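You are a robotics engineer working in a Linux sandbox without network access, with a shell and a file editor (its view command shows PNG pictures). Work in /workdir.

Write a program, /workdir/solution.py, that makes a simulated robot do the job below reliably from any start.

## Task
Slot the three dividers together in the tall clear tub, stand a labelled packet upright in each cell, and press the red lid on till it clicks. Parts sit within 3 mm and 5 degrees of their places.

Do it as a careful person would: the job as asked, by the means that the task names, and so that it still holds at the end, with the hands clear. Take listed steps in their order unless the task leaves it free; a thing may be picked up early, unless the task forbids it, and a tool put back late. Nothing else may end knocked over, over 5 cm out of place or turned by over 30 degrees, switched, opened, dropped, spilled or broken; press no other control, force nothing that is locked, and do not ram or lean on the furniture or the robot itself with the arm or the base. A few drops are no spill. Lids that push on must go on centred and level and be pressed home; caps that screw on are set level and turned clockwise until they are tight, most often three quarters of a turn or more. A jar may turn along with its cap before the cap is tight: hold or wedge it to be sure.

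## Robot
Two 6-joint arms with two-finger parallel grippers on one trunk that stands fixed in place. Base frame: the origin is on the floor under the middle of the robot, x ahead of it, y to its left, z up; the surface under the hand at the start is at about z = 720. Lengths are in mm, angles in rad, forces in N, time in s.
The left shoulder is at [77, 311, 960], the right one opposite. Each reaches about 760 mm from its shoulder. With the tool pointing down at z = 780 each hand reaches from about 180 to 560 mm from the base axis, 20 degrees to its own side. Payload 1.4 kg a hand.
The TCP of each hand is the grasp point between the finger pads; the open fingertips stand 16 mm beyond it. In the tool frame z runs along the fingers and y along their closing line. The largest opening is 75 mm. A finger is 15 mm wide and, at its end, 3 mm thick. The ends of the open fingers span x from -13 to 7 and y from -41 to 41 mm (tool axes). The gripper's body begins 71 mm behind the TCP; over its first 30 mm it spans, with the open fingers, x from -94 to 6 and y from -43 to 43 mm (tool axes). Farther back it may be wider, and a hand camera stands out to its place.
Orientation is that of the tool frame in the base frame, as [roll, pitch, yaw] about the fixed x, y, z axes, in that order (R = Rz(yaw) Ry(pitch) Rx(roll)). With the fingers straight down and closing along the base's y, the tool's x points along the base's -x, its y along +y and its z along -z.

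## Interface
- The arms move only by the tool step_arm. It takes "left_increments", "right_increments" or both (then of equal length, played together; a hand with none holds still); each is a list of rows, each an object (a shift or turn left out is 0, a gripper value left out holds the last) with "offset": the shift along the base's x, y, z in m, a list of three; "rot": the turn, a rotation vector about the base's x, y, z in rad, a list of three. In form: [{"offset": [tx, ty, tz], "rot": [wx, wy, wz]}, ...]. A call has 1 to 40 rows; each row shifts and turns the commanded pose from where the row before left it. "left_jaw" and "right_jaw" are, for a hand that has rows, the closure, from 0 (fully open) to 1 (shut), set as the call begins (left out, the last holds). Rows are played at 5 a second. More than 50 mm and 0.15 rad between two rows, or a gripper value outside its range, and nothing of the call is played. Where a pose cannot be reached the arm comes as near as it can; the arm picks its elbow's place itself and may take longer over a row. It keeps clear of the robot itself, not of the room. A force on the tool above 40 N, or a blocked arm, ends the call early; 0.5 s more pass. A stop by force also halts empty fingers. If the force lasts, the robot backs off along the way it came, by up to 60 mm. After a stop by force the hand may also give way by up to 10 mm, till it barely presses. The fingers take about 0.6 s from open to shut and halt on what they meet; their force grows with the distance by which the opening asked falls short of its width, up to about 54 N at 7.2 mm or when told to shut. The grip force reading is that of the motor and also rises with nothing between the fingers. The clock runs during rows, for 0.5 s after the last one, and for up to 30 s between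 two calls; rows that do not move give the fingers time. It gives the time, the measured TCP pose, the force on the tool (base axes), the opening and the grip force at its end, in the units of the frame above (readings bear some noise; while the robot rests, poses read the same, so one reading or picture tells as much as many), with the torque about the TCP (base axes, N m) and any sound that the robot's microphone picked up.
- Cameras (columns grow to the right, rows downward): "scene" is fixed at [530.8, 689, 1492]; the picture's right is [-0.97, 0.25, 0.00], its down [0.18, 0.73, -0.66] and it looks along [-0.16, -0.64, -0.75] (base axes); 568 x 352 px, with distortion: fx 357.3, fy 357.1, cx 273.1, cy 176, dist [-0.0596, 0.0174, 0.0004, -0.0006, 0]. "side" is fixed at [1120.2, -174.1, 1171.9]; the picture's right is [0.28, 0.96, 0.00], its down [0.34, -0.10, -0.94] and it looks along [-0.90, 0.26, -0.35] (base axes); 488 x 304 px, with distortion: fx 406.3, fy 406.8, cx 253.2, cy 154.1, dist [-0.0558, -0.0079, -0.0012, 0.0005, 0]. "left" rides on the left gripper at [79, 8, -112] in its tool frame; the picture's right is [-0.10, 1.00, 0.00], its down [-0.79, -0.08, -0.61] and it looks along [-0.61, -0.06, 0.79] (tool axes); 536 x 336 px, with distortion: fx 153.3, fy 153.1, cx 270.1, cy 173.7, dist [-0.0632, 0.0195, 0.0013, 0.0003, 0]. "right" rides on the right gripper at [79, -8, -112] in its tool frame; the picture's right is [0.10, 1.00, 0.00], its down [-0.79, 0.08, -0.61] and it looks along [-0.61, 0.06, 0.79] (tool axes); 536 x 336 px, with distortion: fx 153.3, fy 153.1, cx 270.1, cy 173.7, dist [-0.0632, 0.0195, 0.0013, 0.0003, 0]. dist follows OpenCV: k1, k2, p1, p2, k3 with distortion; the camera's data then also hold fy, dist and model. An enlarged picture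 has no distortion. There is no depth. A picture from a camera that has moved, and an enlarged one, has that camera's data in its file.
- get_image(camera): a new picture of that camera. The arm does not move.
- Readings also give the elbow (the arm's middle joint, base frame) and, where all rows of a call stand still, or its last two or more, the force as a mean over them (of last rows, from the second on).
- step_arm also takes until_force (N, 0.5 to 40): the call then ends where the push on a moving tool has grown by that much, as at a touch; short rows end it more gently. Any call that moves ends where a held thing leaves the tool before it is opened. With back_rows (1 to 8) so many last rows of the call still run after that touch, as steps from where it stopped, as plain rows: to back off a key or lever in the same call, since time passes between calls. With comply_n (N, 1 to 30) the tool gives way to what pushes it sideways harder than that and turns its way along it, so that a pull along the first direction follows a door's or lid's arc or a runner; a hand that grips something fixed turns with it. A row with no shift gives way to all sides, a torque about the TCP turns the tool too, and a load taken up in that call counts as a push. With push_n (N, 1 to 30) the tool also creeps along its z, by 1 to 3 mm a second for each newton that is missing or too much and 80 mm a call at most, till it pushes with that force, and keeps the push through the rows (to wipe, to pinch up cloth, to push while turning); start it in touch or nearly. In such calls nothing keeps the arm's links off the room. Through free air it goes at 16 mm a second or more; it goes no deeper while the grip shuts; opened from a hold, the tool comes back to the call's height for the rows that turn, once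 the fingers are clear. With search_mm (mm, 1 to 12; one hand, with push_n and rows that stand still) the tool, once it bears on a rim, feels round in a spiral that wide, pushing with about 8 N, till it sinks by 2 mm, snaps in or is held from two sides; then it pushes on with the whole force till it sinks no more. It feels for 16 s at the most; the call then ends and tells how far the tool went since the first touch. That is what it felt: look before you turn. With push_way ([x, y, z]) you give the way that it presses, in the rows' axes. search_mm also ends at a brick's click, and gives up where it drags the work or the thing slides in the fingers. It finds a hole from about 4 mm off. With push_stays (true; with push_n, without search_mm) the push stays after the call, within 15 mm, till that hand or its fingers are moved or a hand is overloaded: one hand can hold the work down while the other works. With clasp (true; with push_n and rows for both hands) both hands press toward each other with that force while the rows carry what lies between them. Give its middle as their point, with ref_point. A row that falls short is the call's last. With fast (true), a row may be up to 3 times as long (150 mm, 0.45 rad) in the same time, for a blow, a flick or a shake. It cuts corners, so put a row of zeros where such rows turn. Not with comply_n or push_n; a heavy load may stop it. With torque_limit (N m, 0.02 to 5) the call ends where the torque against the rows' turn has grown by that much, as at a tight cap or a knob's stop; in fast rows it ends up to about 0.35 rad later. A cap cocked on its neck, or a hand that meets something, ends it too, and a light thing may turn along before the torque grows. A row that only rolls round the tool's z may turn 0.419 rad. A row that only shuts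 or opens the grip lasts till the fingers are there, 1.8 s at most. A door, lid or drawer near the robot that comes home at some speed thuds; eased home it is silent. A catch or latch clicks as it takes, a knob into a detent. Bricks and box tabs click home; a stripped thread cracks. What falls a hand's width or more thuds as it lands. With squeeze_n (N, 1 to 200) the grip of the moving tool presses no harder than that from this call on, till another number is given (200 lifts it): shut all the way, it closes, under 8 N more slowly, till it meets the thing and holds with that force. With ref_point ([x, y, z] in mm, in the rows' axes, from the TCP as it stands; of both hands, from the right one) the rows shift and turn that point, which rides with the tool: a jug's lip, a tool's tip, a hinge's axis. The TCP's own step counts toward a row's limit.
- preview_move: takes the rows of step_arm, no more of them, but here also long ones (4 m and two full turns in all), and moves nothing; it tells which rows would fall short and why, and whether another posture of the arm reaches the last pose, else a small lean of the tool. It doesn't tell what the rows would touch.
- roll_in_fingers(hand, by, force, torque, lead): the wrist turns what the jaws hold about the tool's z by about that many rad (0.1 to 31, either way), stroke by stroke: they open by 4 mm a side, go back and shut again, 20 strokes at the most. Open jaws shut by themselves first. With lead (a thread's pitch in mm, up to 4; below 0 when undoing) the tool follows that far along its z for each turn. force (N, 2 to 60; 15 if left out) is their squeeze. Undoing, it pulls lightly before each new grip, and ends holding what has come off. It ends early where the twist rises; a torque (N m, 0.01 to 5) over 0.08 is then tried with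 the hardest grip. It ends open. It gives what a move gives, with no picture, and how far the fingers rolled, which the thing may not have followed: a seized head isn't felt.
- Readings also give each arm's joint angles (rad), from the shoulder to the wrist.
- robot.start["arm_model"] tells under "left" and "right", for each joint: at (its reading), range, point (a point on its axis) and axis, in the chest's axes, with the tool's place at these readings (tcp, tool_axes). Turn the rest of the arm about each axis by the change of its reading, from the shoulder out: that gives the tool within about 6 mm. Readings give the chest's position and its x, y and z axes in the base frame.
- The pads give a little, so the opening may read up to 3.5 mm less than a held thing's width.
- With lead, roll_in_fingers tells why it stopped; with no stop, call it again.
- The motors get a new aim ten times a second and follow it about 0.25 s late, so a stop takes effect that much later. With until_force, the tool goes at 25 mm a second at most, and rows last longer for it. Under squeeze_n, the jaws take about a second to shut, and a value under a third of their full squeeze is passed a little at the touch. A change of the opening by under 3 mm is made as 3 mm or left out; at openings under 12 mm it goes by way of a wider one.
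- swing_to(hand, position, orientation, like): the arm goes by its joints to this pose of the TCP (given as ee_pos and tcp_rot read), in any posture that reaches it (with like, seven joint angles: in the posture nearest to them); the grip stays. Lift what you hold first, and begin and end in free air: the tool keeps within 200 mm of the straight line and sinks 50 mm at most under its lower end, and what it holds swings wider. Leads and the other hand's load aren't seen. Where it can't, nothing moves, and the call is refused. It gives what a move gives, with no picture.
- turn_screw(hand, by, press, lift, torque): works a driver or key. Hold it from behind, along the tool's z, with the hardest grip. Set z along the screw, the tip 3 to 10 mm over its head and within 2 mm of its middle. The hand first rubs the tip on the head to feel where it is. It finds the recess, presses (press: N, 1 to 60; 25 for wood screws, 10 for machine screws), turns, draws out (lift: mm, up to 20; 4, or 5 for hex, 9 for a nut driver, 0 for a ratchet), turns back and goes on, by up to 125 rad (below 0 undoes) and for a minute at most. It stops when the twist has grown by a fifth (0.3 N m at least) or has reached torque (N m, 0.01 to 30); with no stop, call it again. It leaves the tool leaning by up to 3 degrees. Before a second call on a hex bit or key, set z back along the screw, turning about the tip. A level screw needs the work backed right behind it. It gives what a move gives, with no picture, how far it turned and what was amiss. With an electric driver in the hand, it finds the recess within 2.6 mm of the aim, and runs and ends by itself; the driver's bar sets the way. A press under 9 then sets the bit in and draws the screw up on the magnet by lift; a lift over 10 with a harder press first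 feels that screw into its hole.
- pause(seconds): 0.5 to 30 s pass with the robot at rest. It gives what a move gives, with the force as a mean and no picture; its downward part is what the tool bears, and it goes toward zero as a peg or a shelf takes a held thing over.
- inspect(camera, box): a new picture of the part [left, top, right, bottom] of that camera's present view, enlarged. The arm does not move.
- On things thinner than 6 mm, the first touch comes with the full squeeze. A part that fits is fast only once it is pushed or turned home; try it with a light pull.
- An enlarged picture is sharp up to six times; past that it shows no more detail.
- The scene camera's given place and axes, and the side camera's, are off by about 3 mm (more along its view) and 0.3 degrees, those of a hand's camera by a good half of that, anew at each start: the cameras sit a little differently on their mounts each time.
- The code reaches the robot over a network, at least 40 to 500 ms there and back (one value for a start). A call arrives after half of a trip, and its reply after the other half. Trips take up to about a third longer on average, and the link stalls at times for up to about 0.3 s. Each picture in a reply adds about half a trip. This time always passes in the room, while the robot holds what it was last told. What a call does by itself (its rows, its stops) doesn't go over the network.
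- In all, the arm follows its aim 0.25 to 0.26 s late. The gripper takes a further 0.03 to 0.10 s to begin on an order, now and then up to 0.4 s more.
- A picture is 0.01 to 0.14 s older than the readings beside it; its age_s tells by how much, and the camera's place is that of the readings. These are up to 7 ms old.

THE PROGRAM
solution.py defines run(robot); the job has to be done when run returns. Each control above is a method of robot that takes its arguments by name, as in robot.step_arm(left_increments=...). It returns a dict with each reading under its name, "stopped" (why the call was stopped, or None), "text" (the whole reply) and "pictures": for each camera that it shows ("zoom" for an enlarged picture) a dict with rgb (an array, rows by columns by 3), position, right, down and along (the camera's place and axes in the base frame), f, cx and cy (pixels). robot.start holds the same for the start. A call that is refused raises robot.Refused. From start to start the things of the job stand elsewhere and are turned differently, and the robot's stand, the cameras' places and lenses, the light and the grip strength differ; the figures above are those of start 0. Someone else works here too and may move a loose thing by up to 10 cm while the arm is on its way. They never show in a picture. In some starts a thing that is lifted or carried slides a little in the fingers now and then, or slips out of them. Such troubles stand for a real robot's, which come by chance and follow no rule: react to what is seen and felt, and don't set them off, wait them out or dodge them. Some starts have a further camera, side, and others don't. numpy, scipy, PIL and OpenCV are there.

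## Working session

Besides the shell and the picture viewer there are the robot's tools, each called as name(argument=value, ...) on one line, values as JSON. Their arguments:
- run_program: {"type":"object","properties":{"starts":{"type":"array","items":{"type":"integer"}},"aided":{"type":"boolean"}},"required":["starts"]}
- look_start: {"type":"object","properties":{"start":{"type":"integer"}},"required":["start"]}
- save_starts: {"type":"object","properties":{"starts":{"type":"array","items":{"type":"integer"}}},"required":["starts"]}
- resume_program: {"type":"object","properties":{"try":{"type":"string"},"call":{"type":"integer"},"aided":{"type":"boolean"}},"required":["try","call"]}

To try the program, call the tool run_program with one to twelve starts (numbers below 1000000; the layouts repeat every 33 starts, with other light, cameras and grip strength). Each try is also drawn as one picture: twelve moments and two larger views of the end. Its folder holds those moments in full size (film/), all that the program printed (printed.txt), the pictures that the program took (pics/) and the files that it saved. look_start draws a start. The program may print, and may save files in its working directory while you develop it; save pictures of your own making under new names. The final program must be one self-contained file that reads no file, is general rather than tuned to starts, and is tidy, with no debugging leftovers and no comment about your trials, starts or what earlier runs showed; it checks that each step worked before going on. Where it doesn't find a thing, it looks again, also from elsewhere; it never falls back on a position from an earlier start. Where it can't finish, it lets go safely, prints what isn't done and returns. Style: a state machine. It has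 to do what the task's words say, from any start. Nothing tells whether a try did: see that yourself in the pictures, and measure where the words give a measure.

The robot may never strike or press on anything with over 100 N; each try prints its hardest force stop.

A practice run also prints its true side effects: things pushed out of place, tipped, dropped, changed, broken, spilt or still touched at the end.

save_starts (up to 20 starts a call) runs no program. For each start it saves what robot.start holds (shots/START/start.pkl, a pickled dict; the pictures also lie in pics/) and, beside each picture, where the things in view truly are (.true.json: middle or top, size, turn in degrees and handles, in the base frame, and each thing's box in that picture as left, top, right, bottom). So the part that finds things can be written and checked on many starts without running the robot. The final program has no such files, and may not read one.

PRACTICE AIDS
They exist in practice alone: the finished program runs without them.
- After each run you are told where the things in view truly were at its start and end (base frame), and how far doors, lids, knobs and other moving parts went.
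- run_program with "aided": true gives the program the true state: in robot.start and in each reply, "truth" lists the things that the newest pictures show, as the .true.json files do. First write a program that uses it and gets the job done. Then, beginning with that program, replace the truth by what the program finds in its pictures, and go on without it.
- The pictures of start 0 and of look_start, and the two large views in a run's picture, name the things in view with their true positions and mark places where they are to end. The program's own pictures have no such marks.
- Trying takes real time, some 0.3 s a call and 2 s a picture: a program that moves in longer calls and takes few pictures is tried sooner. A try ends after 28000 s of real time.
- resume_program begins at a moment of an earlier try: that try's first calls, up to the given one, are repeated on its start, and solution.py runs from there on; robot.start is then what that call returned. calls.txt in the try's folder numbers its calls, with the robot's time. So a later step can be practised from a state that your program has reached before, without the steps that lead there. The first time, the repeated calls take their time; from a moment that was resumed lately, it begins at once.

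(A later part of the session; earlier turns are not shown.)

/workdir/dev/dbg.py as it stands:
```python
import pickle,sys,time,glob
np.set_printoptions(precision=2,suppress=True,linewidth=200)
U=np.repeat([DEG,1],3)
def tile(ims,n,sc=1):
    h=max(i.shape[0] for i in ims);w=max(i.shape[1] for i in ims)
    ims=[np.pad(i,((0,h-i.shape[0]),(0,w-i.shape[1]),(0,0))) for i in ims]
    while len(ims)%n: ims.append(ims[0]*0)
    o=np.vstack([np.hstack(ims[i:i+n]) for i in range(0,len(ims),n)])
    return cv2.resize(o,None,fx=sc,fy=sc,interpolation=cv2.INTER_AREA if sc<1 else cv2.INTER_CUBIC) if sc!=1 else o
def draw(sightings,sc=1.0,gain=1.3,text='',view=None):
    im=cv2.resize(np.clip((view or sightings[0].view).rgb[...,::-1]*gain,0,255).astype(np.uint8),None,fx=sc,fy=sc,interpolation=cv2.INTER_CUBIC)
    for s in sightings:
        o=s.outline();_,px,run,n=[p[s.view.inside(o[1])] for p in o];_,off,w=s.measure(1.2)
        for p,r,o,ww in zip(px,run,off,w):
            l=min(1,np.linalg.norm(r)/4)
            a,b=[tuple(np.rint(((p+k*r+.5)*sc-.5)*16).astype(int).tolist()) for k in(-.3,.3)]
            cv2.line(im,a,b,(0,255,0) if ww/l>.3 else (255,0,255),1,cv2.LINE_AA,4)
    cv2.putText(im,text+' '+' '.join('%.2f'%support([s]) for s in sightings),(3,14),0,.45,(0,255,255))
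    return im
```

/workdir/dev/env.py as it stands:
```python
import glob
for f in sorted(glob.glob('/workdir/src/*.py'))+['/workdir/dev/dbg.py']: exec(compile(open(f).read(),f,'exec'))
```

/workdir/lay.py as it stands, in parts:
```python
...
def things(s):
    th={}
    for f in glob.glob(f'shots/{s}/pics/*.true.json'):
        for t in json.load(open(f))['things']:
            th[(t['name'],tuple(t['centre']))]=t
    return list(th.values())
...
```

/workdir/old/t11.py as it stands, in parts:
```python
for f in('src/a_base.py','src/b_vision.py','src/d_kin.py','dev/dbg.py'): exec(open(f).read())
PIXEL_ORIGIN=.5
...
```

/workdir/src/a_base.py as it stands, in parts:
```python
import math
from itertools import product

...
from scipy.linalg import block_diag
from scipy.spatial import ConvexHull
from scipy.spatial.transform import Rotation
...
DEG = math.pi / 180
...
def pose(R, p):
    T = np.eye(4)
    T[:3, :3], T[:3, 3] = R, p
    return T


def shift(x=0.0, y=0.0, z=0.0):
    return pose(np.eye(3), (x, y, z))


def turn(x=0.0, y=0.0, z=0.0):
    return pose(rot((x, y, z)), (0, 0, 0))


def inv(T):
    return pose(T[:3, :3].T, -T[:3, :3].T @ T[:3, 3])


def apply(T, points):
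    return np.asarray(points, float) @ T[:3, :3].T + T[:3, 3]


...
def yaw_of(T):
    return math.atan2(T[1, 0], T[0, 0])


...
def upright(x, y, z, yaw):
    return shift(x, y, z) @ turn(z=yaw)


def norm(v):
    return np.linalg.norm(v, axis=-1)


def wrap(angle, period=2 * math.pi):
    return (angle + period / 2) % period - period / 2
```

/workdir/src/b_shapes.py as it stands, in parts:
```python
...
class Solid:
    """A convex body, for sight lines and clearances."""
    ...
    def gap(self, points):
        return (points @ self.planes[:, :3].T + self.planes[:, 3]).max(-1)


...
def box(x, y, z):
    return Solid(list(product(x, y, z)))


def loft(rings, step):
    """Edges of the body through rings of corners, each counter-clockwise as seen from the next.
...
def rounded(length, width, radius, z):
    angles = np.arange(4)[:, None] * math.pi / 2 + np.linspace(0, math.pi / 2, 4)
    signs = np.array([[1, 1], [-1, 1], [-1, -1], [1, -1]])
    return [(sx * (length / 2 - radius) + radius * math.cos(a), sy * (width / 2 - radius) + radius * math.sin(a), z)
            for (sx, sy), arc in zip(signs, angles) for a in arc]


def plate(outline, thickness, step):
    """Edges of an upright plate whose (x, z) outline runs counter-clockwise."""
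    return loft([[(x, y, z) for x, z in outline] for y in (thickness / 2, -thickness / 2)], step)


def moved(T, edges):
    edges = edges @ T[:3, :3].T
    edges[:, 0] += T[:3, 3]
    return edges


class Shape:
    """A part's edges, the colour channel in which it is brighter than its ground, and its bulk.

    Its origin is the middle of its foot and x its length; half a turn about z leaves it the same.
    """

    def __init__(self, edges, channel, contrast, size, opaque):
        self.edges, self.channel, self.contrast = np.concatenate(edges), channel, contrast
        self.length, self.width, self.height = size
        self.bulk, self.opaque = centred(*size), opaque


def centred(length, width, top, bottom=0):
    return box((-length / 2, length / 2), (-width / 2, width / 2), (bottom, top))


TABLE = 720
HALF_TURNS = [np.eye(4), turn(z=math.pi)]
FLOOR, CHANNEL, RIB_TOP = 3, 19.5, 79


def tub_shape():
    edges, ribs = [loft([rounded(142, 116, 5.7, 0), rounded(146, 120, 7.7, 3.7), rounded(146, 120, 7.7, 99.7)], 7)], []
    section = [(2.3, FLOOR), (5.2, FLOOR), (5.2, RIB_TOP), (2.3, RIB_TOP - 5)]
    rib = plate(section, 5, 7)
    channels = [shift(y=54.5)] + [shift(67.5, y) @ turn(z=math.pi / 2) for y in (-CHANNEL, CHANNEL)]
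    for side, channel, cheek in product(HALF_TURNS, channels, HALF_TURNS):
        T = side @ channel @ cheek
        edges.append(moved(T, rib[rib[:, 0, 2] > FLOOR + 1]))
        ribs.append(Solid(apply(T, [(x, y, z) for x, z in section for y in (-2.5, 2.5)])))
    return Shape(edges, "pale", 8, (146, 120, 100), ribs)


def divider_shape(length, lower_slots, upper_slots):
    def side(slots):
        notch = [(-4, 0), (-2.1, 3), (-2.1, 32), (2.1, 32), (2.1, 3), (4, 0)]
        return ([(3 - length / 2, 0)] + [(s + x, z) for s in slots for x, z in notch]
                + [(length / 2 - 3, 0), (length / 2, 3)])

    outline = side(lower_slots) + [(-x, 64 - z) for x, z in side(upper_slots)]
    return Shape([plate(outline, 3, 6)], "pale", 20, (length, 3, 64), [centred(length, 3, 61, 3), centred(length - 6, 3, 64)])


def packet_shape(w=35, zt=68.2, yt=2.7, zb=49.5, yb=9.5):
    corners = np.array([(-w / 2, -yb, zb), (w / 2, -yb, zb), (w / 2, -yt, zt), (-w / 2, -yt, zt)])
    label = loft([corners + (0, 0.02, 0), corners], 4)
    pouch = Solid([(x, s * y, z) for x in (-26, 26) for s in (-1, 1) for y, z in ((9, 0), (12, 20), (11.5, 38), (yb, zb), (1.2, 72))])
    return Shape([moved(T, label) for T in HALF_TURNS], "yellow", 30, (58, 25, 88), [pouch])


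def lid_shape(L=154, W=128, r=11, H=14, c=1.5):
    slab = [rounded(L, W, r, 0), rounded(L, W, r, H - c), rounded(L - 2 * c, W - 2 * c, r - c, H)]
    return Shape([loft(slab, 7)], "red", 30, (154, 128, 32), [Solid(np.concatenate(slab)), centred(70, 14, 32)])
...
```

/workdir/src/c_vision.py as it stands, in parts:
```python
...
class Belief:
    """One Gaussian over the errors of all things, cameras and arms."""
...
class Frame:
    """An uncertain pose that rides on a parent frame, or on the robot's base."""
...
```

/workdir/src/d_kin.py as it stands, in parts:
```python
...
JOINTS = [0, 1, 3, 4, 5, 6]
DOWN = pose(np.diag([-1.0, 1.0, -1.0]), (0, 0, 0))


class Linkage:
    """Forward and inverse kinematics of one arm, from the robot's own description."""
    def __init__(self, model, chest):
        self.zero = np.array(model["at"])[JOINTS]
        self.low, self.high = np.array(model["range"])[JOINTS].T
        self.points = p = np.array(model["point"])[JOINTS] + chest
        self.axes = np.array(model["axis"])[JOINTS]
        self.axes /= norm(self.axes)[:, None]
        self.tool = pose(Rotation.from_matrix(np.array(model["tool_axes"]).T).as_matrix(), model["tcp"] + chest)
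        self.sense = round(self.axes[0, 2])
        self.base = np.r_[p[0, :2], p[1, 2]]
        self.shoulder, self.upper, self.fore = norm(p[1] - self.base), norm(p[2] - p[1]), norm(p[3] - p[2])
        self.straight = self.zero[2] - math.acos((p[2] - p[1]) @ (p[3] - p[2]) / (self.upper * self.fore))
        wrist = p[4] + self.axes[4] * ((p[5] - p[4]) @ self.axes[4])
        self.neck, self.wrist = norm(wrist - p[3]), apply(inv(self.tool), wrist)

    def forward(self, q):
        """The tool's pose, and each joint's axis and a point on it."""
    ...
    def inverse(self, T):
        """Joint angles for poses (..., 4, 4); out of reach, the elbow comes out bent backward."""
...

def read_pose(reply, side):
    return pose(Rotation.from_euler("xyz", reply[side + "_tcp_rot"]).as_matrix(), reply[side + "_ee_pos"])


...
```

View /workdir/v.png

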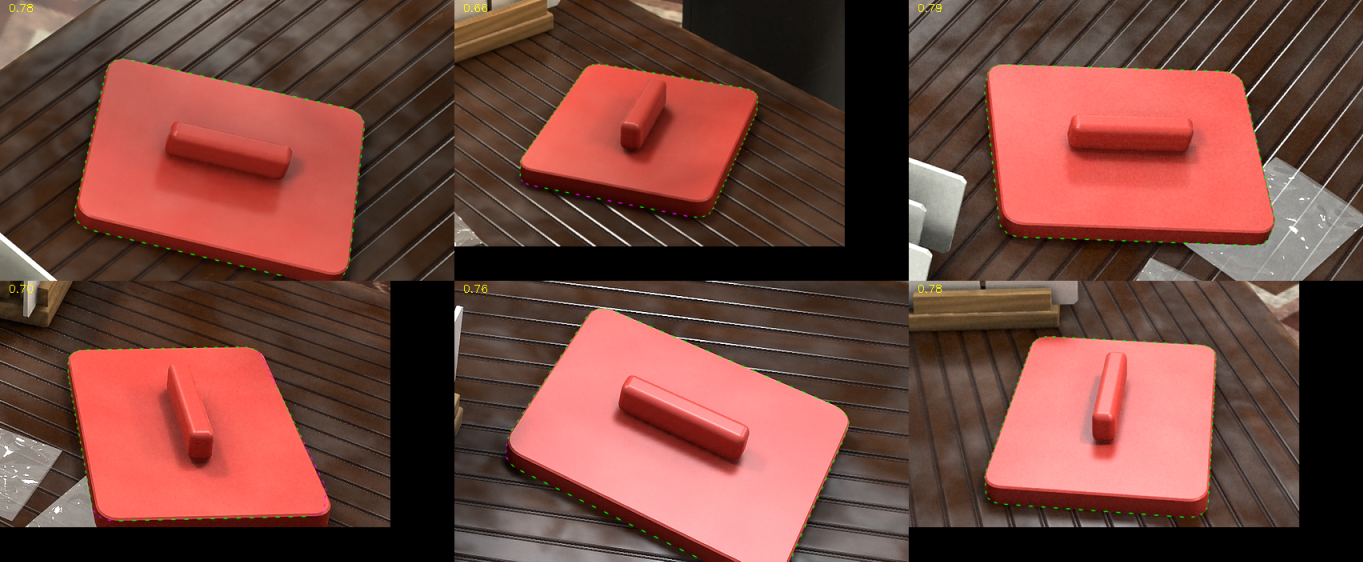

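```bash
cd /workdir && python3 - <<'E'
s=open('src/b_shapes.py').read()
s=s[:s.index('class Shape:')]+'''def centred(length, width, top, bottom=0):
    return box((-length / 2, length / 2), (-width / 2, width / 2), (bottom, top))


def walls(length, width, top):
    """Points all over the upright sides of a box."""
    ring = [(x, s * width / 2) for s in (-1, 1) for x in np.linspace(-length / 2, length / 2, 2 + length // 6)]
    ring += [(s * length / 2, y) for s in (-1, 1) for y in np.linspace(-width / 2, width / 2, 2 + width // 6)[1:-1]]
    return np.array([(x, y, z) for x, y in ring for z in np.arange(top, max(0, top - 60), -18)])


class Shape:
    """A part: its edges, the colour channel in which it outshines its ground, what it hides, and its skin.

    Its origin is the middle of its foot and x its length; half a turn about z leaves it the same.
    """

    def __init__(self, name, size, edges, channel, contrast, opaque, skin):
        self.name, (self.length, self.width, self.height) = name, size
        self.edges, self.channel, self.contrast = np.concatenate(edges), channel, contrast
        self.bulk, self.opaque, self.skin = centred(*size), opaque, np.concatenate(skin)


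TABLE = 720
FLOOR, RIB_TOP, RIM, CHANNEL = 3, 79, 99.7, 19.5
HALF_TURNS = np.array([np.eye(4), turn(z=math.pi)])


def tub_shape():
    edges, ribs = [loft([rounded(142, 116, 5.7, 0), rounded(146, 120, 7.7, 3.7), rounded(146, 120, 7.7, RIM)], 7)], []
    section = [(2.3, FLOOR), (5.2, FLOOR), (5.2, RIB_TOP), (2.3, RIB_TOP - 5)]
    rib = plate(section, 5, 7)
    channels = [shift(y=54.5)] + [shift(67.5, y) @ turn(z=math.pi / 2) for y in (-CHANNEL, CHANNEL)]
    for side, channel, cheek in product(HALF_TURNS, channels, HALF_TURNS):
        T = side @ channel @ cheek
        edges.append(moved(T, rib[rib[:, 0, 2] > FLOOR + 1]))
        ribs.append(Solid(apply(T, [(x, y, z) for x, z in section for y in (-2.5, 2.5)])))
    return Shape("tub", (146, 120, 100), edges, "pale", 8, ribs, [walls(142, 116, RIM)] + [r.points for r in ribs])


def divider_shape(name, length, lower_slots, upper_slots):
    def side(slots):
        notch = [(-4, 0), (-2.1, 3), (-2.1, 32), (2.1, 32), (2.1, 3), (4, 0)]
        return ([(3 - length / 2, 0)] + [(s + x, z) for s in slots for x, z in notch]
                + [(length / 2 - 3, 0), (length / 2, 3)])

    outline = side(lower_slots) + [(-x, 64 - z) for x, z in side(upper_slots)]
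    return Shape(name, (length, 3, 64), [plate(outline, 3, 6)], "pale", 20,
                 [Solid([(x, y, z) for x, z in outline for y in (-1.5, 1.5)])], [walls(length, 3, 64)])


def packet_shape():
    corners = np.array([(-17.3, -9.5, 49.5), (17.3, -9.5, 49.5), (17.3, -2.7, 67.6), (-17.3, -2.7, 67.6)])
    label = loft([corners + (0, 0.02, 0), corners], 4)
    section = (9, 0), (12, 20), (11.5, 38), (9.5, 49.5), (1.1, 72)
    pouch = Solid([(x, s * y, z) for x in (-26, 26) for s in (-1, 1) for y, z in section])
    return Shape("packet", (58, 25, 88), [moved(T, label) for T in HALF_TURNS], "yellow", 25,
                 [pouch, centred(52, 1, 84, 50)], [walls(58, 3, 88), walls(58, 25, 50)])


def lid_shape():
    slab = [rounded(153.7, 127.7, 10.7, 0), rounded(153.7, 127.7, 10.7, 11), rounded(151.5, 125.5, 9.6, 12.1)]
    return Shape("lid", (154, 128, 32), [loft(slab, 7)], "red", 15,
                 [Solid(np.concatenate(slab)), centred(70, 14, 32)], [walls(154, 128, 12), walls(70, 14, 32)])


TUB, PACKET, LID = tub_shape(), packet_shape(), lid_shape()
SHORT = divider_shape("short divider", 112, [], [-CHANNEL, CHANNEL])
LONG = divider_shape("long divider", 138, [0], [])
RACKED = [(SHORT, shift(z=14)), (LONG, shift(0, -28, 14)), (LONG, shift(0, 28, 14))]
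SEATS = {SHORT: [upright(0, 0, FLOOR, math.pi / 2)],
         LONG: [shift(0, y, FLOOR) for y in (-CHANNEL, CHANNEL)],
         PACKET: [shift(x, y, FLOOR) for x in (-35.75, 35.75) for y in (-39, 0, 39)],
         LID: [shift(z=RIM - 9)]}


def rest_shape(dividers):
    """The wooden rest, known by the dividers (shape, pose) that stand in it."""
    wood = [centred(110, 80, 14)] + [box((-50, 50), (y - 8.3, y + 8.3), (14, 29)) for y in (-28, 0, 28)]
    return Shape("divider rest", (138, 80, 78), [LONG.edges[:0]] + [moved(T, shape.edges) for shape, T in dividers],
                 "pale", 20, wood + [Solid(apply(T, shape.opaque[0].points)) for shape, T in dividers],
                 [walls(110, 80, 29)])


REST = rest_shape([])
'''
open('src/b_shapes.py','w').write(s)
s=open('src/d_kin.py').read()
s=s.replace('''        self.neck, self.wrist = norm(wrist - p[3]), apply(inv(self.tool), wrist)
''','''        self.neck, self.wrist = norm(wrist - p[3]), apply(inv(self.tool), wrist)
        self.low[2] = self.straight + 0.4
''')
s+='''

@lru_cache(None)
def gripper(opening):
    """The hand's solids in the tool frame; the last two are its camera and that camera's stalk."""
    sections = [(16, -8, 3), (0, -22, 7), (-22, -40, 13.5), (-36, -55, 20), (-48, -93, 25), (-58, -93, 25)]
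    fingers = [Solid([(x, s * (opening / 2 + y), z) for z, back, thick in part for x in (back, 7) for y in (0, thick)])
               for s in (-1, 1) for part in (sections[:4], sections[3:])]
    return fingers + [box((-94, 7), (-45, 45), (-85, -58)), box((-74, -14), (-30, 30), (-200, -85)),
                      box((-14, 80), (-14, 14), (-127, -117)), box((75, 103), (-22, 22), (-138, -106))]
'''
open('src/d_kin.py','w').write(s)
s=open('src/a_base.py').read()
s=s.replace('from itertools import product','from collections import Counter, namedtuple\nfrom functools import lru_cache\nfrom itertools import product').replace('from scipy.spatial import ConvexHull','from scipy.optimize import linear_sum_assignment\nfrom scipy.spatial import ConvexHull')
open('src/a_base.py','w').write(s)
E
cat > src/g_plan.py <<'E'


# ---------------------------------------------------------------- which hand takes what, and how

class Handling:
    """The ways to hold a shape: tool poses in its frame with their costs, the opening and the squeeze."""

    def __init__(self, pinches, opening, squeeze, leans=(0,)):
        tilts = np.arange(-20, 51, 5)
        self.grasps = np.array([at @ turn(y=-tilt * DEG) @ DOWN for at, _ in pinches for tilt in tilts])
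        self.costs = np.array([cost + ((tilt - 12) / 25) ** 2 + (max(0, tilt - 30) / 12) ** 2
                               for _, cost in pinches for tilt in tilts])
        self.opening, self.squeeze, self.leans = opening, squeeze, leans


HANDLING = {
    SHORT: Handling([(shift(x, 0, 60), abs(x) / 25) for x in (0, -8, -35)], 16, 30),
    LONG: Handling([(shift(x, 0, 60), (x / 50) ** 2) for x in (-46, -38, -30, -24, 18, 24, 30)], 16, 30),
    PACKET: Handling([(shift(x, 0, 87), (x / 14) ** 2) for x in (0, -14)], 24, 20, (0, -7, 7, -14, 14)),
    LID: Handling([(shift(x, 0, 33), (x / 14) ** 2) for x in (0, -16)], 40, 40),
    TUB: Handling([(upright(0, y, 98, 0), 0) for y in (-58.5, 58.5)]
                  + [(upright(71.5, 0, 98, yaw), 0.5) for yaw in (-math.pi / 2, math.pi / 2)], 22, 50)}
CARRY = TABLE + RIM + 10
REGRASP, RESTAND = 6.0, 9.0

Plan = namedtuple("Plan", "cost thing arm approach grasp parent target")


def strain(arm, tools):
    """The cost of tool poses: it rises toward the arm's limits and is infinite beyond them."""
    q = arm.link.inverse(tools) - arm.error(arm.q)
    room = np.minimum(q - arm.link.low, arm.link.high - q).min(-1) - 0.06
    return np.where(room > 0, 2 * (1 - room / 0.25).clip(0) ** 2, np.inf)


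def crowding(tools, opening, points):
    """The cost of tool poses (n, 4, 4) for how near the hand comes to the points and the table."""
    solids, costs = gripper(opening), []
    corners = np.concatenate([solid.points for solid in solids])
    for T in tools:
        near = apply(inv(T), points)
        near = near[(np.abs(near) < (115, 60, 210)).all(1)]
        room = min([solid.gap(near).min(initial=99) for solid in solids] + [apply(T, corners)[:, 2].min() - TABLE])
        costs.append(2 * max(0, 1 - (room - 2) / 7) ** 2 if room > 2 else np.inf)
    return np.array(costs)


def reach_costs(arm, poses, grasps):
    """Costs (..., half turn, grasp) of holding a thing at poses (..., 4, 4) and straight above them."""
    tools = poses[..., None, None, :, :] @ (HALF_TURNS[:, None] @ grasps)
    raised = tools.copy()
    raised[..., 2, 3] += np.maximum(CARRY - poses[..., 2, 3], 0)[..., None, None]
    return np.maximum(strain(arm, tools), strain(arm, raised))


def hold_costs(arm, T, grasps, opening, points):
    """Like reach_costs for one pose, with the obstacles counted."""
    costs = reach_costs(arm, T, grasps)
    able = np.isfinite(costs)
    costs[able] += crowding((T @ HALF_TURNS[:, None] @ grasps)[able], opening, points)
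    return costs


def pick_options(arm, thing, points):
    """For each grasp: the cost of taking the thing so, the tool's approach and its hold, in the thing's frame."""
    way, top = HANDLING[thing.shape], shift(z=thing.shape.height - 8)
    leaning = np.array([top @ turn(x=lean * DEG) @ inv(top) @ way.grasps for lean in way.leans])
    costs = np.array([hold_costs(arm, thing.T, grasps, way.opening, points) + abs(lean) / 3
                      for grasps, lean in zip(leaning, way.leans)])
    each = np.arange(len(way.grasps))
    lean, half = np.divmod(costs.reshape(-1, len(each)).argmin(0), 2)
    return costs[lean, half, each] + way.costs, HALF_TURNS[half] @ leaning[lean, each], HALF_TURNS[half] @ way.grasps


@lru_cache(None)
def seat_crowding(shape, index):
    """Crowding (half turn, grasp) of a seat by the tub and the short divider."""
    way = HANDLING[shape]
    points = np.r_[TUB.skin, apply(SEATS[SHORT][0], SHORT.skin)] if shape is LONG else TUB.skin
    tools = SEATS[shape][index] @ HALF_TURNS[:, None] @ way.grasps
    return crowding(tools.reshape(-1, 4, 4), way.opening, points).reshape(2, -1)


def job_costs(arms, tubs, parts, seats):
    """For each pose of the tub, the cost of bringing the parts to the seats (shape: indices) left in it."""
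    total = np.zeros(len(tubs))
    for shape, indices in seats.items():
        mine = [part for part in parts if part.shape is shape]
        if not (mine and indices):
            continue
        take = np.array([[pick_options(arm, part, np.zeros((0, 3)))[0] for arm in arms] for part in mine])
        put = np.array([[(reach_costs(arm, tubs @ SEATS[shape][i], HANDLING[shape].grasps)
                          + seat_crowding(shape, i)).min(1) for arm in arms] for i in indices]).transpose(2, 0, 1, 3)
        costs = (put[:, :, None] + take).min((3, 4))
        if shape in (PACKET, LID):
            twice = (put + HANDLING[shape].costs).min((2, 3))[:, :, None] + take.min((1, 2)) + REGRASP
            costs = np.minimum(costs, twice)
        total += [matrix[linear_sum_assignment(matrix)].sum() for matrix in np.minimum(costs, 100)]
    return total


def free_places(shape, area, others, step, room):
    """Upright poses with the shape's foot inside the area and that much room from the other things."""
    low, high = area.points.min(0), area.points.max(0)
    poses = np.array([upright(x, y, TABLE, yaw) for x in np.arange(low[0], high[0], step)
                      for y in np.arange(low[1], high[1], step) for yaw in np.arange(12) * math.pi / 12])
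    foot = np.array(list(product(np.linspace(-0.5, 0.5, 7) * shape.length, np.linspace(-0.5, 0.5, 6) * shape.width, [5])))
    points = foot @ poses[:, :3, :3].transpose(0, 2, 1) + poses[:, None, :3, 3]
    free = area.gap(points).max(1) < 0
    for other in others:
        free[free] = other.shape.bulk.gap(apply(inv(other.T), points[free])).min(1) > room
    return poses[free]
E
cat > t3.py <<'E'
exec(open('dev/env.py').read())
from lay import things
SH={'yellow label packet':PACKET,'red tub lid':LID,'short divider':SHORT,'long divider':LONG,'tall clear tub':TUB}
S=pickle.load(open('shots/0/start.pkl','rb'))
class A:
    def __init__(s,h): s.link=Linkage(S['arm_model'][h],np.round(S['chest position']));s.q=0
    def error(s,q): return 0
arms=[A('left'),A('right')];ims=[]
for st in range(33):
    B=Belief();th=[]
    for t in things(st):
        if t['name'] in SH:
            f=Frame(B,upright(*t['centre'][:2],t['foot_top_z'][0],t['yaw']*DEG),(0,0));f.shape=SH[t['name']];th.append(f)
            if f.shape is SHORT: r=Frame(B,f.T@shift(z=-14),(0,0));r.shape=REST;th.append(r)
    tub=[t for t in th if t.shape is TUB][0];t0=time.time()
    pts=np.concatenate([apply(t.T,t.shape.bulk.points) for t in th]);area=Solid([(x+a,y+b,z) for x,y,_ in pts for z in(700,800) for a in(-10,10) for b in(-10,10)])
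    P=free_places(TUB,area,[t for t in th if t is not tub],15,10);P=P[norm(P[:,:2,3]-tub.T[:2,3])<160]
    seats={s:list(range(len(v))) for s,v in SEATS.items()}
    per=lambda T:np.array([job_costs(arms,T[None],th,{s:v})[0] for s,v in seats.items()])
    c=job_costs(arms,P,th,seats) if len(P) else None
    now=per(tub.T);o='%2d %s %5.1f n=%d'%(st,now.round(1),now.sum(),len(P))
    if len(P):
        b=P[c.argmin()];o+=' best %s %5.1f move %s %.0f %s'%(per(b).round(1),c.min(),(b[:2,3]-tub.T[:2,3]).round(),wrap(yaw_of(b)-yaw_of(tub.T),math.pi)/DEG,'MOVE'*int(c.min()+RESTAND<now.sum()))
    print(o,'%.1fs'%(time.time()-t0),flush=True)
E
export OMP_NUM_THREADS=1 OPENBLAS_NUM_THREADS=1; time python3 t3.py
```

```text
 0 [100. 200. 600. 100.] 1000.0 n=44 best [100. 200. 600. 100.] 1000.0 move [-28.  -7.] 66  0.9s
 1 [100. 200. 600. 100.] 1000.0 n=171 best [100. 200. 600. 100.] 1000.0 move [-19. -40.] -23  0.9s
 2 [100. 200. 600. 100.] 1000.0 n=504 best [100. 200. 600. 100.] 1000.0 move [-56. -60.] 43  1.6s
 3 [100. 200. 600. 100.] 1000.0 n=163 best [100. 200. 600. 100.] 1000.0 move [-36. -47.] -45  0.9s
 4 [100. 200. 600. 100.] 1000.0 n=56 best [100. 200. 600. 100.] 1000.0 move [-26. -21.] 71  0.6s
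 5 [100. 200. 600. 100.] 1000.0 n=34 best [100. 200. 600. 100.] 1000.0 move [-20. -38.] -90  0.5s
 6 [100. 200. 600. 100.] 1000.0 n=39 best [100. 200. 600. 100.] 1000.0 move [-11. -17.] 79  0.7s
 7 [100. 200. 600. 100.] 1000.0 n=118 best [100. 200. 600. 100.] 1000.0 move [-36. -35.] 0  0.9s
 8 [100. 200. 600. 100.] 1000.0 n=250 best [100. 200. 600. 100.] 1000.0 move [-61. -26.] 67  0.9s
 9 [100. 200. 600. 100.] 1000.0 n=190 best [100. 200. 600. 100.] 1000.0 move [-59. -74.] -60  0.8s
10 [100. 200. 600. 100.] 1000.0 n=556 best [100. 200. 600. 100.] 1000.0 move [-68.   1.] -6  1.6s
11 [100. 200. 600. 100.] 1000.0 n=154 best [100. 200. 600. 100.] 1000.0 move [-58. -43.] 35  0.9s
12 [100. 200. 600. 100.] 1000.0 n=19 best [100. 200. 600. 100.] 1000.0 move [-31.  19.] 26  0.6s
13 [100. 200. 600. 100.] 1000.0 n=90 best [100. 200. 600. 100.] 1000.0 move [-24. -22.] -15  0.7s
14 [100. 200. 600. 100.] 1000.0 n=88 best [100. 200. 600. 100.] 1000.0 move [-34. -42.] -20  0.8s
15 [100. 200. 600. 100.] 1000.0 n=160 best [100. 200. 600. 100.] 1000.0 move [-66. -36.] -30  0.9s
16 [100. 200. 600. 100.] 1000.0 n=350 best [100. 200. 600. 100.] 1000.0 move [-27. -15.] 27  1.2s
17 [100. 200. 600. 100.] 1000.0 n=29 best [100. 200. 600. 100.] 1000.0 move [-36.   1.] -12  0.7s
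18 [100. 200. 600. 100.] 1000.0 n=163 best [100. 200. 600. 100.] 1000.0 move [-53. -22.] 46  0.9s
19 [100. 200. 600. 100.] 1000.0 n=75 best [100. 200. 600. 100.] 1000.0 move [-48. -45.] 32  0.8s
20 [100. 200. 600. 100.] 1000.0 n=388 best [100. 200. 600. 100.] 1000.0 move [-53.  10.] 27  1.4s
21 [100. 200. 600. 100.] 1000.0 n=184 best [100. 200. 600. 100.] 1000.0 move [-72.  15.] -21  0.9s
22 [100. 200. 600. 100.] 1000.0 n=322 best [100. 200. 600. 100.] 1000.0 move [ -1. -24.] 9  1.3s
23 [100. 200. 600. 100.] 1000.0 n=251 best [100. 200. 600. 100.] 1000.0 move [-56. -57.] 54  0.8s
24 [100. 200. 600. 100.] 1000.0 n=260 best [100. 200. 600. 100.] 1000.0 move [-25. -11.] 15  1.0s
25 [100. 200. 600. 100.] 1000.0 n=81 best [100. 200. 600. 100.] 1000.0 move [-40. -58.] -72  0.7s
26 [100. 200. 600. 100.] 1000.0 n=194 best [100. 200. 600. 100.] 1000.0 move [-42. -58.] 54  0.9s
27 [100. 200. 600. 100.] 1000.0 n=436 best [100. 200. 600. 100.] 1000.0 move [-41. -62.] -22  1.2s
28 [100. 200. 600. 100.] 1000.0 n=167 best [100. 200. 600. 100.] 1000.0 move [-51.  49.] 62  0.9s
29 [100. 200. 600. 100.] 1000.0 n=30 best [100. 200. 600. 100.] 1000.0 move [-64.  16.] 75  0.6s
30 [100. 200. 600. 100.] 1000.0 n=8 best [100. 200. 600. 100.] 1000.0 move [-12. -19.] -9  0.5s
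31 [100. 200. 600. 100.] 1000.0 n=332 best [100. 200. 600. 100.] 1000.0 move [-80.  17.] -13  1.2s
32 [100. 200. 600. 100.] 1000.0 n=101 best [100. 200. 600. 100.] 1000.0 move [-39.  19.] 5  0.8s
real	0m30.746s
user	0m28.685s
sys	0m1.652s
```

```bash
cd /workdir && cat > t4.py <<'E'
exec(open('t3.py').read().split('for st in range')[0])
a=arms[1];print(a.link.low,a.link.high,a.link.inverse(shift(400,-100,800)@DOWN),strain(a,shift(400,-100,800)@DOWN))
print(reach_costs(a,shift(400,-100,720),HANDLING[PACKET].grasps)[:,:15]);print(seat_crowding(PACKET,1)[:,:15]);print(seat_crowding(SHORT,0)[:,:15]);print(seat_crowding(LID,0)[:,:15])
print(HANDLING[PACKET].grasps[4])
E
python3 t4.py
```

```text
[-2.58 -1.54  0.64 -1.54  0.03 -2.06] [3.02 2.06 3.05 1.54 3.11 2.06] [0.48 0.78 1.48 0.89 1.57 0.48] 0.0
[[inf inf inf 1.  0.1 0.  0.  0.  0.  0.  0.  0.  0.  0.  0. ]
 [inf inf inf inf inf inf inf inf inf inf inf inf inf inf inf]]
[[inf inf inf inf inf inf inf inf inf inf inf inf inf inf inf]
 [inf inf inf inf inf inf inf inf inf inf inf inf inf inf inf]]
[[inf inf inf inf inf inf inf inf inf inf inf inf inf inf inf]
 [inf inf inf inf inf inf inf inf inf inf inf inf inf inf inf]]
[[inf inf inf inf inf inf inf inf inf inf inf inf inf inf inf]
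 [inf inf inf inf inf inf inf inf inf inf inf inf inf inf inf]]
[[-1.  0.  0.  0.]
 [ 0.  1.  0.  0.]
 [ 0.  0. -1. 87.]
 [ 0.  0.  0.  1.]]
```

```bash
cd /workdir && python3 - <<'E'
s=open('src/g_plan.py').read()
s=s.replace('''    tools = SEATS[shape][index] @ HALF_TURNS[:, None] @ way.grasps
    return crowding(tools.reshape(-1, 4, 4), way.opening, points).reshape(2, -1)''','''    tools = shift(z=TABLE) @ SEATS[shape][index] @ HALF_TURNS[:, None] @ way.grasps
    return crowding(tools.reshape(-1, 4, 4), way.opening, points + (0, 0, TABLE)).reshape(2, -1)''')
open('src/g_plan.py','w').write(s)
E
export OMP_NUM_THREADS=1 OPENBLAS_NUM_THREADS=1; python3 t4.py | tail -10|head -6; time python3 t3.py
```

```text
[[1.02 0.   0.   0.   0.   0.   0.   0.   0.   0.   0.   0.   0.   0.   0.02]
 [ inf  inf  inf  inf 1.48 0.47 0.04 0.   0.   0.   0.   0.   0.   0.   0.  ]]
[[ inf  inf  inf  inf  inf 0.35 0.   0.   0.   0.   0.   0.   0.   0.04 1.91]
 [ inf  inf  inf  inf  inf 0.35 0.   0.   0.   0.   0.   0.   0.   0.04 1.91]]
[[0 0 0 0 0 0 0 0 0 0 0 0 0 0 0]
 [0 0 0 0 0 0 0 0 0 0 0 0 0 0 0]]
 0 [  4.    2.9 400.5   1. ] 408.5 n=44 best [  1.1   1.9 400.5   0.5] 404.0 move [-13.  23.] 6  0.9s
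 1 [  0.    0.3 400.    0.5] 400.8 n=171 best [  0.    0.3 400.    0.1] 400.4 move [-4. 65.] 52  0.9s
 2 [  0.3   1.  400.    0.5] 401.8 n=504 best [  0.1   0.8 400.    0.3] 401.2 move [-41.  15.] -32  1.6s
 3 [  0.1   0.8 400.    0.3] 401.2 n=163 best [  0.1   0.6 400.    0. ] 400.8 move [-21.  28.] 75  0.9s
 4 [  2.5   4.1 400.1   3.7] 410.4 n=56 best [  2.5   2.4 400.3   0.8] 406.0 move [ 4. 39.] -19  0.7s
 5 [  0.1   1.  400.    0.1] 401.1 n=34 best [  0.    0.7 400.    0. ] 400.8 move [-20.   7.] -90  0.5s
 6 [  0.1 100.3 406.1   6. ] 512.4 n=39 best [  0.1   0.9 400.5   3.9] 405.4 move [ 4. -2.] 49 MOVE 0.6s
 7 [  0.1   0.9 400.    2.1] 403.1 n=118 best [  0.1   0.9 400.    0.3] 401.2 move [-6. 40.] -90  0.7s
 8 [  0.3   1.8 401.3   6.1] 409.5 n=250 best [  0.3   1.2 400.5   0.4] 402.4 move [-61.  34.] 22  0.9s
 9 [  0.1 100.5 502.4   3.7] 606.7 n=190 best [  0.1   1.1 400.5   1. ] 402.7 move [-44.  16.] 0 MOVE 0.8s
10 [  0.    0.4 400.    0. ] 400.4 n=556 best [  0.    0.3 400.    0. ] 400.3 move [-68.   1.] -6  1.5s
11 [  0.3   2.8 400.3   2. ] 405.4 n=154 best [  0.    0.8 400.    0. ] 400.8 move [-43.  17.] 20  0.8s
12 [  1.4 200.  407.1   8. ] 616.5 n=19 best [  2.5   1.6 402.2   0.5] 406.9 move [-16.  49.] -79 MOVE 0.5s
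13 [  2.2   5.7 400.5   2.5] 410.9 n=90 best [  2.1   2.8 400.5   0.9] 406.4 move [ 6. 38.] -90  0.7s
14 [  1.    2.4 400.8   8.2] 412.5 n=88 best [  1.    2.4 400.5   5.1] 409.0 move [-4.  3.] 70  0.7s
15 [  0.9   1.9 400.    0.5] 403.3 n=160 best [  0.3   0.9 400.    0. ] 401.3 move [-21.  39.] 75  0.9s
16 [  0.    0.6 400.1   6. ] 406.6 n=350 best [  0.    0.6 400.    1.9] 402.5 move [-12.  30.] 57  1.1s
17 [  0.1   2.  401.6   6.2] 410.0 n=29 best [  0.3   1.2 400.5   1.1] 403.1 move [-21.  31.] -87  0.6s
18 [  0.5   3.3 400.1   3.5] 407.5 n=163 best [  0.1   1.5 400.    0.1] 401.7 move [-53.  23.] 1  0.8s
19 [  0.3   3.  402.6   6. ] 411.9 n=75 best [  0.3   1.1 400.    6. ] 407.5 move [-48. -45.] 32  0.6s
20 [  0.5   1.8 400.1   0.3] 402.7 n=388 best [  0.1   0.9 400.    0. ] 401.1 move [-53.  25.] -18  1.2s
21 [  0.3   1.1 400.    0.3] 401.7 n=184 best [  0.    0.5 400.    0. ] 400.6 move [-72.  15.] -21  1.0s
22 [  0.    0.8 400.    0. ] 400.8 n=322 best [  0.    0.6 400.    0. ] 400.6 move [-1. 36.] 84  1.1s
23 [  0.    0.8 400.3   6.1] 407.2 n=251 best [  0.    0.8 400.    6.1] 406.9 move [-56. -57.] 54  0.9s
24 [  0.3   1.5 400.    0.2] 402.0 n=260 best [  0.    0.4 400.    0. ] 400.4 move [-10.  79.] 0  1.0s
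25 [  0.1   1.5 400.7   0.1] 402.3 n=81 best [  0.    0.8 400.4   0. ] 401.3 move [-10.   2.] 3  0.6s
26 [  1.4   5.9 401.1   5.9] 414.3 n=194 best [  0.3   2.  400.7   0.5] 403.5 move [-27.  47.] 9 MOVE 0.9s
27 [  0.  100.5 505.7   6.4] 612.6 n=436 best [  0.    0.6 400.    6. ] 406.7 move [-41. -62.] -22 MOVE 1.2s
28 [  1.  104.1 400.    5.6] 510.8 n=167 best [  0.    0.6 400.1   0. ] 400.7 move [-36.  94.] -88 MOVE 0.9s
29 [  0.    0.4 400.    3.3] 403.7 n=30 best [  0.    0.4 400.    1.1] 401.5 move [-64.  16.] 75  0.6s
30 [  6.8 200.  600.    7.3] 814.1 n=8 best [  6.8   5.7 413.3   2.6] 428.5 move [-12.  -4.] 21 MOVE 0.5s
31 [  2.4   6.3 400.3   3.3] 412.3 n=332 best [  0.5   1.6 400.    0. ] 402.1 move [-80.  62.] -13 MOVE 1.0s
32 [  0.    0.5 400.    2. ] 402.6 n=101 best [  0.    0.5 400.    0.5] 401.1 move [-39.  19.] 20  0.7s
real	0m28.741s
user	0m27.065s
sys	0m1.594s
```

```bash
cd /workdir && python3 - <<'E'
s=open('src/g_plan.py').read()
s=s.replace('def __init__(self, pinches, opening, squeeze, leans=(0,)):','def __init__(self, pinches, width, opening, squeeze, leans=(0,)):').replace('self.opening, self.squeeze, self.leans = opening, squeeze, leans','self.width, self.opening, self.squeeze, self.leans = width, opening, squeeze, leans')
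s=s.replace('], 16, 30)','], 3, 16, 30)').replace('], 24, 20,','], 3, 24, 20,').replace('], 40, 40)','], 14, 40, 40)').replace('], 22, 50)','], 3, 22, 50)').replace('shift(x, 0, 87)','shift(x, 0, 88)')
s=s.replace('return crowding(tools.reshape(-1, 4, 4), way.opening,','return crowding(tools.reshape(-1, 4, 4), way.width,')
open('src/g_plan.py','w').write(s)
E
export OMP_NUM_THREADS=1 OPENBLAS_NUM_THREADS=1; python3 t3.py | cut -c1-125 | awk '{print}' | egrep "MOVE|^ 0|^ 1|^13|^14|^19|^17|^10|^ 4"
```

```text
 0 [4.  2.  5.9 1. ]  13.0 n=44 best [1.1 1.4 5.7 0.5]   8.7 move [-13.  23.] 6  0.9s
 1 [0.  0.3 2.4 0.5]   3.2 n=171 best [0.  0.3 2.4 0.1]   2.8 move [-4. 65.] 52  0.8s
 4 [2.5 3.6 2.9 3.7]  12.6 n=56 best [2.  1.8 2.7 1.2]   7.7 move [-11.  24.] -4  0.6s
 6 [  0.1 100.3 207.6   6. ] 314.0 n=39 best [0.1 0.7 3.  6. ]   9.8 move [-11. -17.] 79 MOVE 0.6s
 8 [ 0.3  1.3 14.3  6.1]  22.0 n=250 best [0.3 1.1 5.8 1. ]   8.2 move [-61. -11.] 82 MOVE 0.9s
 9 [  0.1 100.5 304.1   3.7] 408.4 n=190 best [0.1 0.9 5.4 2.2]   8.6 move [-44.  46.] -90 MOVE 0.8s
10 [0.  0.3 7.7 0. ]   8.0 n=556 best [0.  0.3 7.3 0. ]   7.6 move [-68.   1.] -6  1.4s
12 [  1.4 200.  212.    8. ] 421.3 n=19 best [ 2.5  1.2 10.7  0.5]  14.8 move [-16.  49.] -79 MOVE 0.5s
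13 [2.2 5.7 8.1 2.5]  18.5 n=90 best [2.1 2.5 5.1 0.9]  10.6 move [ 6. 38.] -90  0.6s
14 [ 1.   1.5 10.6  8.2]  21.4 n=88 best [1.  1.5 3.3 6.2]  12.1 move [-19. -27.] 70 MOVE 0.6s
17 [  0.1   1.5 108.8   6.2] 116.6 n=29 best [0.1 1.  6.5 2. ]   9.6 move [-21. -14.] 78 MOVE 0.5s
19 [  0.3   2.5 203.9   6. ] 212.7 n=75 best [0.3 1.  5.7 6. ]  12.9 move [-48. -45.] 32 MOVE 0.5s
26 [ 1.4  5.4 12.3  5.9]  25.1 n=194 best [2.5 1.6 6.  0.9]  11.0 move [-42. -43.] 69 MOVE 0.8s
27 [  0.  100.5 306.6   6.4] 413.5 n=436 best [0.  0.5 7.9 6. ]  14.5 move [-26. -77.] 68 MOVE 1.1s
28 [  1.  104.1   2.4   5.6] 113.2 n=167 best [0.  0.8 2.3 0. ]   3.1 move [-51.  94.] -13 MOVE 0.8s
30 [  6.8 200.  504.4   7.3] 718.5 n=8 best [  6.8   5.7 145.8   2.6] 161.0 move [-12.  -4.] 21 MOVE 0.5s
31 [  2.4   6.3 102.9   3.3] 114.8 n=332 best [  0.5   1.1 101.5   0. ] 103.2 move [-80.  62.] -13 MOVE 1.0s
```

```bash
cd /workdir && python3 - <<'E'
s=open('src/g_plan.py').read()
a=s.index('def reach_costs');b=s.index('def hold_costs')
s=s[:a]+'''def reach_costs(arm, poses, grasps):
    """Costs (..., half turn, grasp) of holding a thing at poses (..., 4, 4) and straight above them."""
    poses = poses[..., None, None, :, :]
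    raised = poses.copy()
    raised[..., 2, 3] = np.maximum(poses[..., 2, 3] + 20, CARRY)
    holds = HALF_TURNS[:, None] @ grasps
    eased = strain(arm, arm.link.leaned(raised @ holds, raised[..., :3, 3], MOST_EASE))
    return np.maximum(strain(arm, poses @ holds), np.minimum(strain(arm, raised @ holds), eased + 2))


'''+s[b:]
open('src/g_plan.py','w').write(s)
s=open('src/d_kin.py').read()
s=s.replace('''

def read_pose''','''
    def leaned(self, tools, pivots, angle):
        """Tool poses tipped toward the shoulder about points below them, which shortens the reach."""
        out = pivots - self.base
        axis = np.stack([out[..., 1], -out[..., 0], 0 * out[..., 2]], -1) / norm(out[..., :2])[..., None]
        T = np.tile(np.eye(4), axis.shape[:-1] + (1, 1))
        T[..., :3, :3] = Rotation.from_rotvec(angle * axis.reshape(-1, 3)).as_matrix().reshape(T[..., :3, :3].shape)
        T[..., :3, 3] = pivots - (T[..., :3, :3] @ pivots[..., None])[..., 0]
        return T @ tools


def read_pose''').replace('''DOWN = pose(np.diag([-1.0, 1.0, -1.0]), (0, 0, 0))
''','''DOWN = pose(np.diag([-1.0, 1.0, -1.0]), (0, 0, 0))
MOST_EASE = 7 * DEG
''')
open('src/d_kin.py','w').write(s)
E
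export OMP_NUM_THREADS=1 OPENBLAS_NUM_THREADS=1; python3 t3.py | cut -c1-125 | awk '{print}' | egrep "MOVE|^ 0|^13|^14|^19|^17|^10|^31|^26|^ 8"
```

```text
 0 [2.9 2.  5.9 1. ]  11.9 n=44 best [1.1 1.4 5.7 0.5]   8.7 move [-13.  23.] 6  1.1s
 6 [  0.1   2.8 205.6   6. ] 214.5 n=39 best [0.1 0.7 3.  6. ]   9.8 move [-11. -17.] 79 MOVE 0.7s
 8 [ 0.3  1.3 12.1  6.1]  19.8 n=250 best [0.3 1.1 5.2 1. ]   7.6 move [-61. -11.] 82 MOVE 1.3s
 9 [  0.1   3.  111.5   3.7] 118.3 n=190 best [0.1 0.9 5.4 2.2]   8.6 move [-44.  46.] -90 MOVE 1.1s
10 [0.  0.3 6.3 0. ]   6.7 n=556 best [0.  0.3 6.  0. ]   6.3 move [-68.   1.] -6  2.1s
12 [  1.4 200.  115.2   8.1] 324.6 n=19 best [ 2.3  1.2 10.5  0.5]  14.5 move [-16.  49.] -79 MOVE 0.6s
13 [2.2 5.7 7.1 2.5]  17.5 n=90 best [2.1 2.5 5.1 0.9]  10.6 move [ 6. 38.] -90  0.8s
14 [1.  1.5 8.2 8.1]  18.8 n=88 best [1.  1.5 3.3 6.3]  12.1 move [-19. -27.] 70  0.9s
17 [ 0.1  1.5 12.6  6.2]  20.5 n=29 best [0.1 1.  5.8 2. ]   8.9 move [-21. -14.] 78 MOVE 0.7s
19 [ 0.3  2.5 11.5  6. ]  20.3 n=75 best [0.3 1.  4.4 6. ]  11.7 move [-48. -45.] 32  0.7s
26 [ 1.4  3.6 10.4  5.3]  20.7 n=194 best [2.5 1.6 4.8 1. ]   9.9 move [-42. -43.] 69 MOVE 1.1s
27 [  0.    2.7 206.1   6.4] 215.3 n=436 best [0.  0.5 7.4 6. ]  14.0 move [-26. -77.] 68 MOVE 1.6s
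28 [1.  5.3 2.4 5.3]  14.0 n=167 best [0.  0.8 2.3 0. ]   3.1 move [-51.  94.] -13 MOVE 1.1s
30 [  4.3 103.9 314.7   7.1] 430.0 n=8 best [  4.3   8.3 134.9   4.4] 151.9 move [-12.  -4.] 6 MOVE 0.6s
31 [ 2.4  5.9 17.1  3.3]  28.7 n=332 best [ 0.5  1.1 12.5  0.1]  14.3 move [-80.  17.] 2 MOVE 1.5s
```

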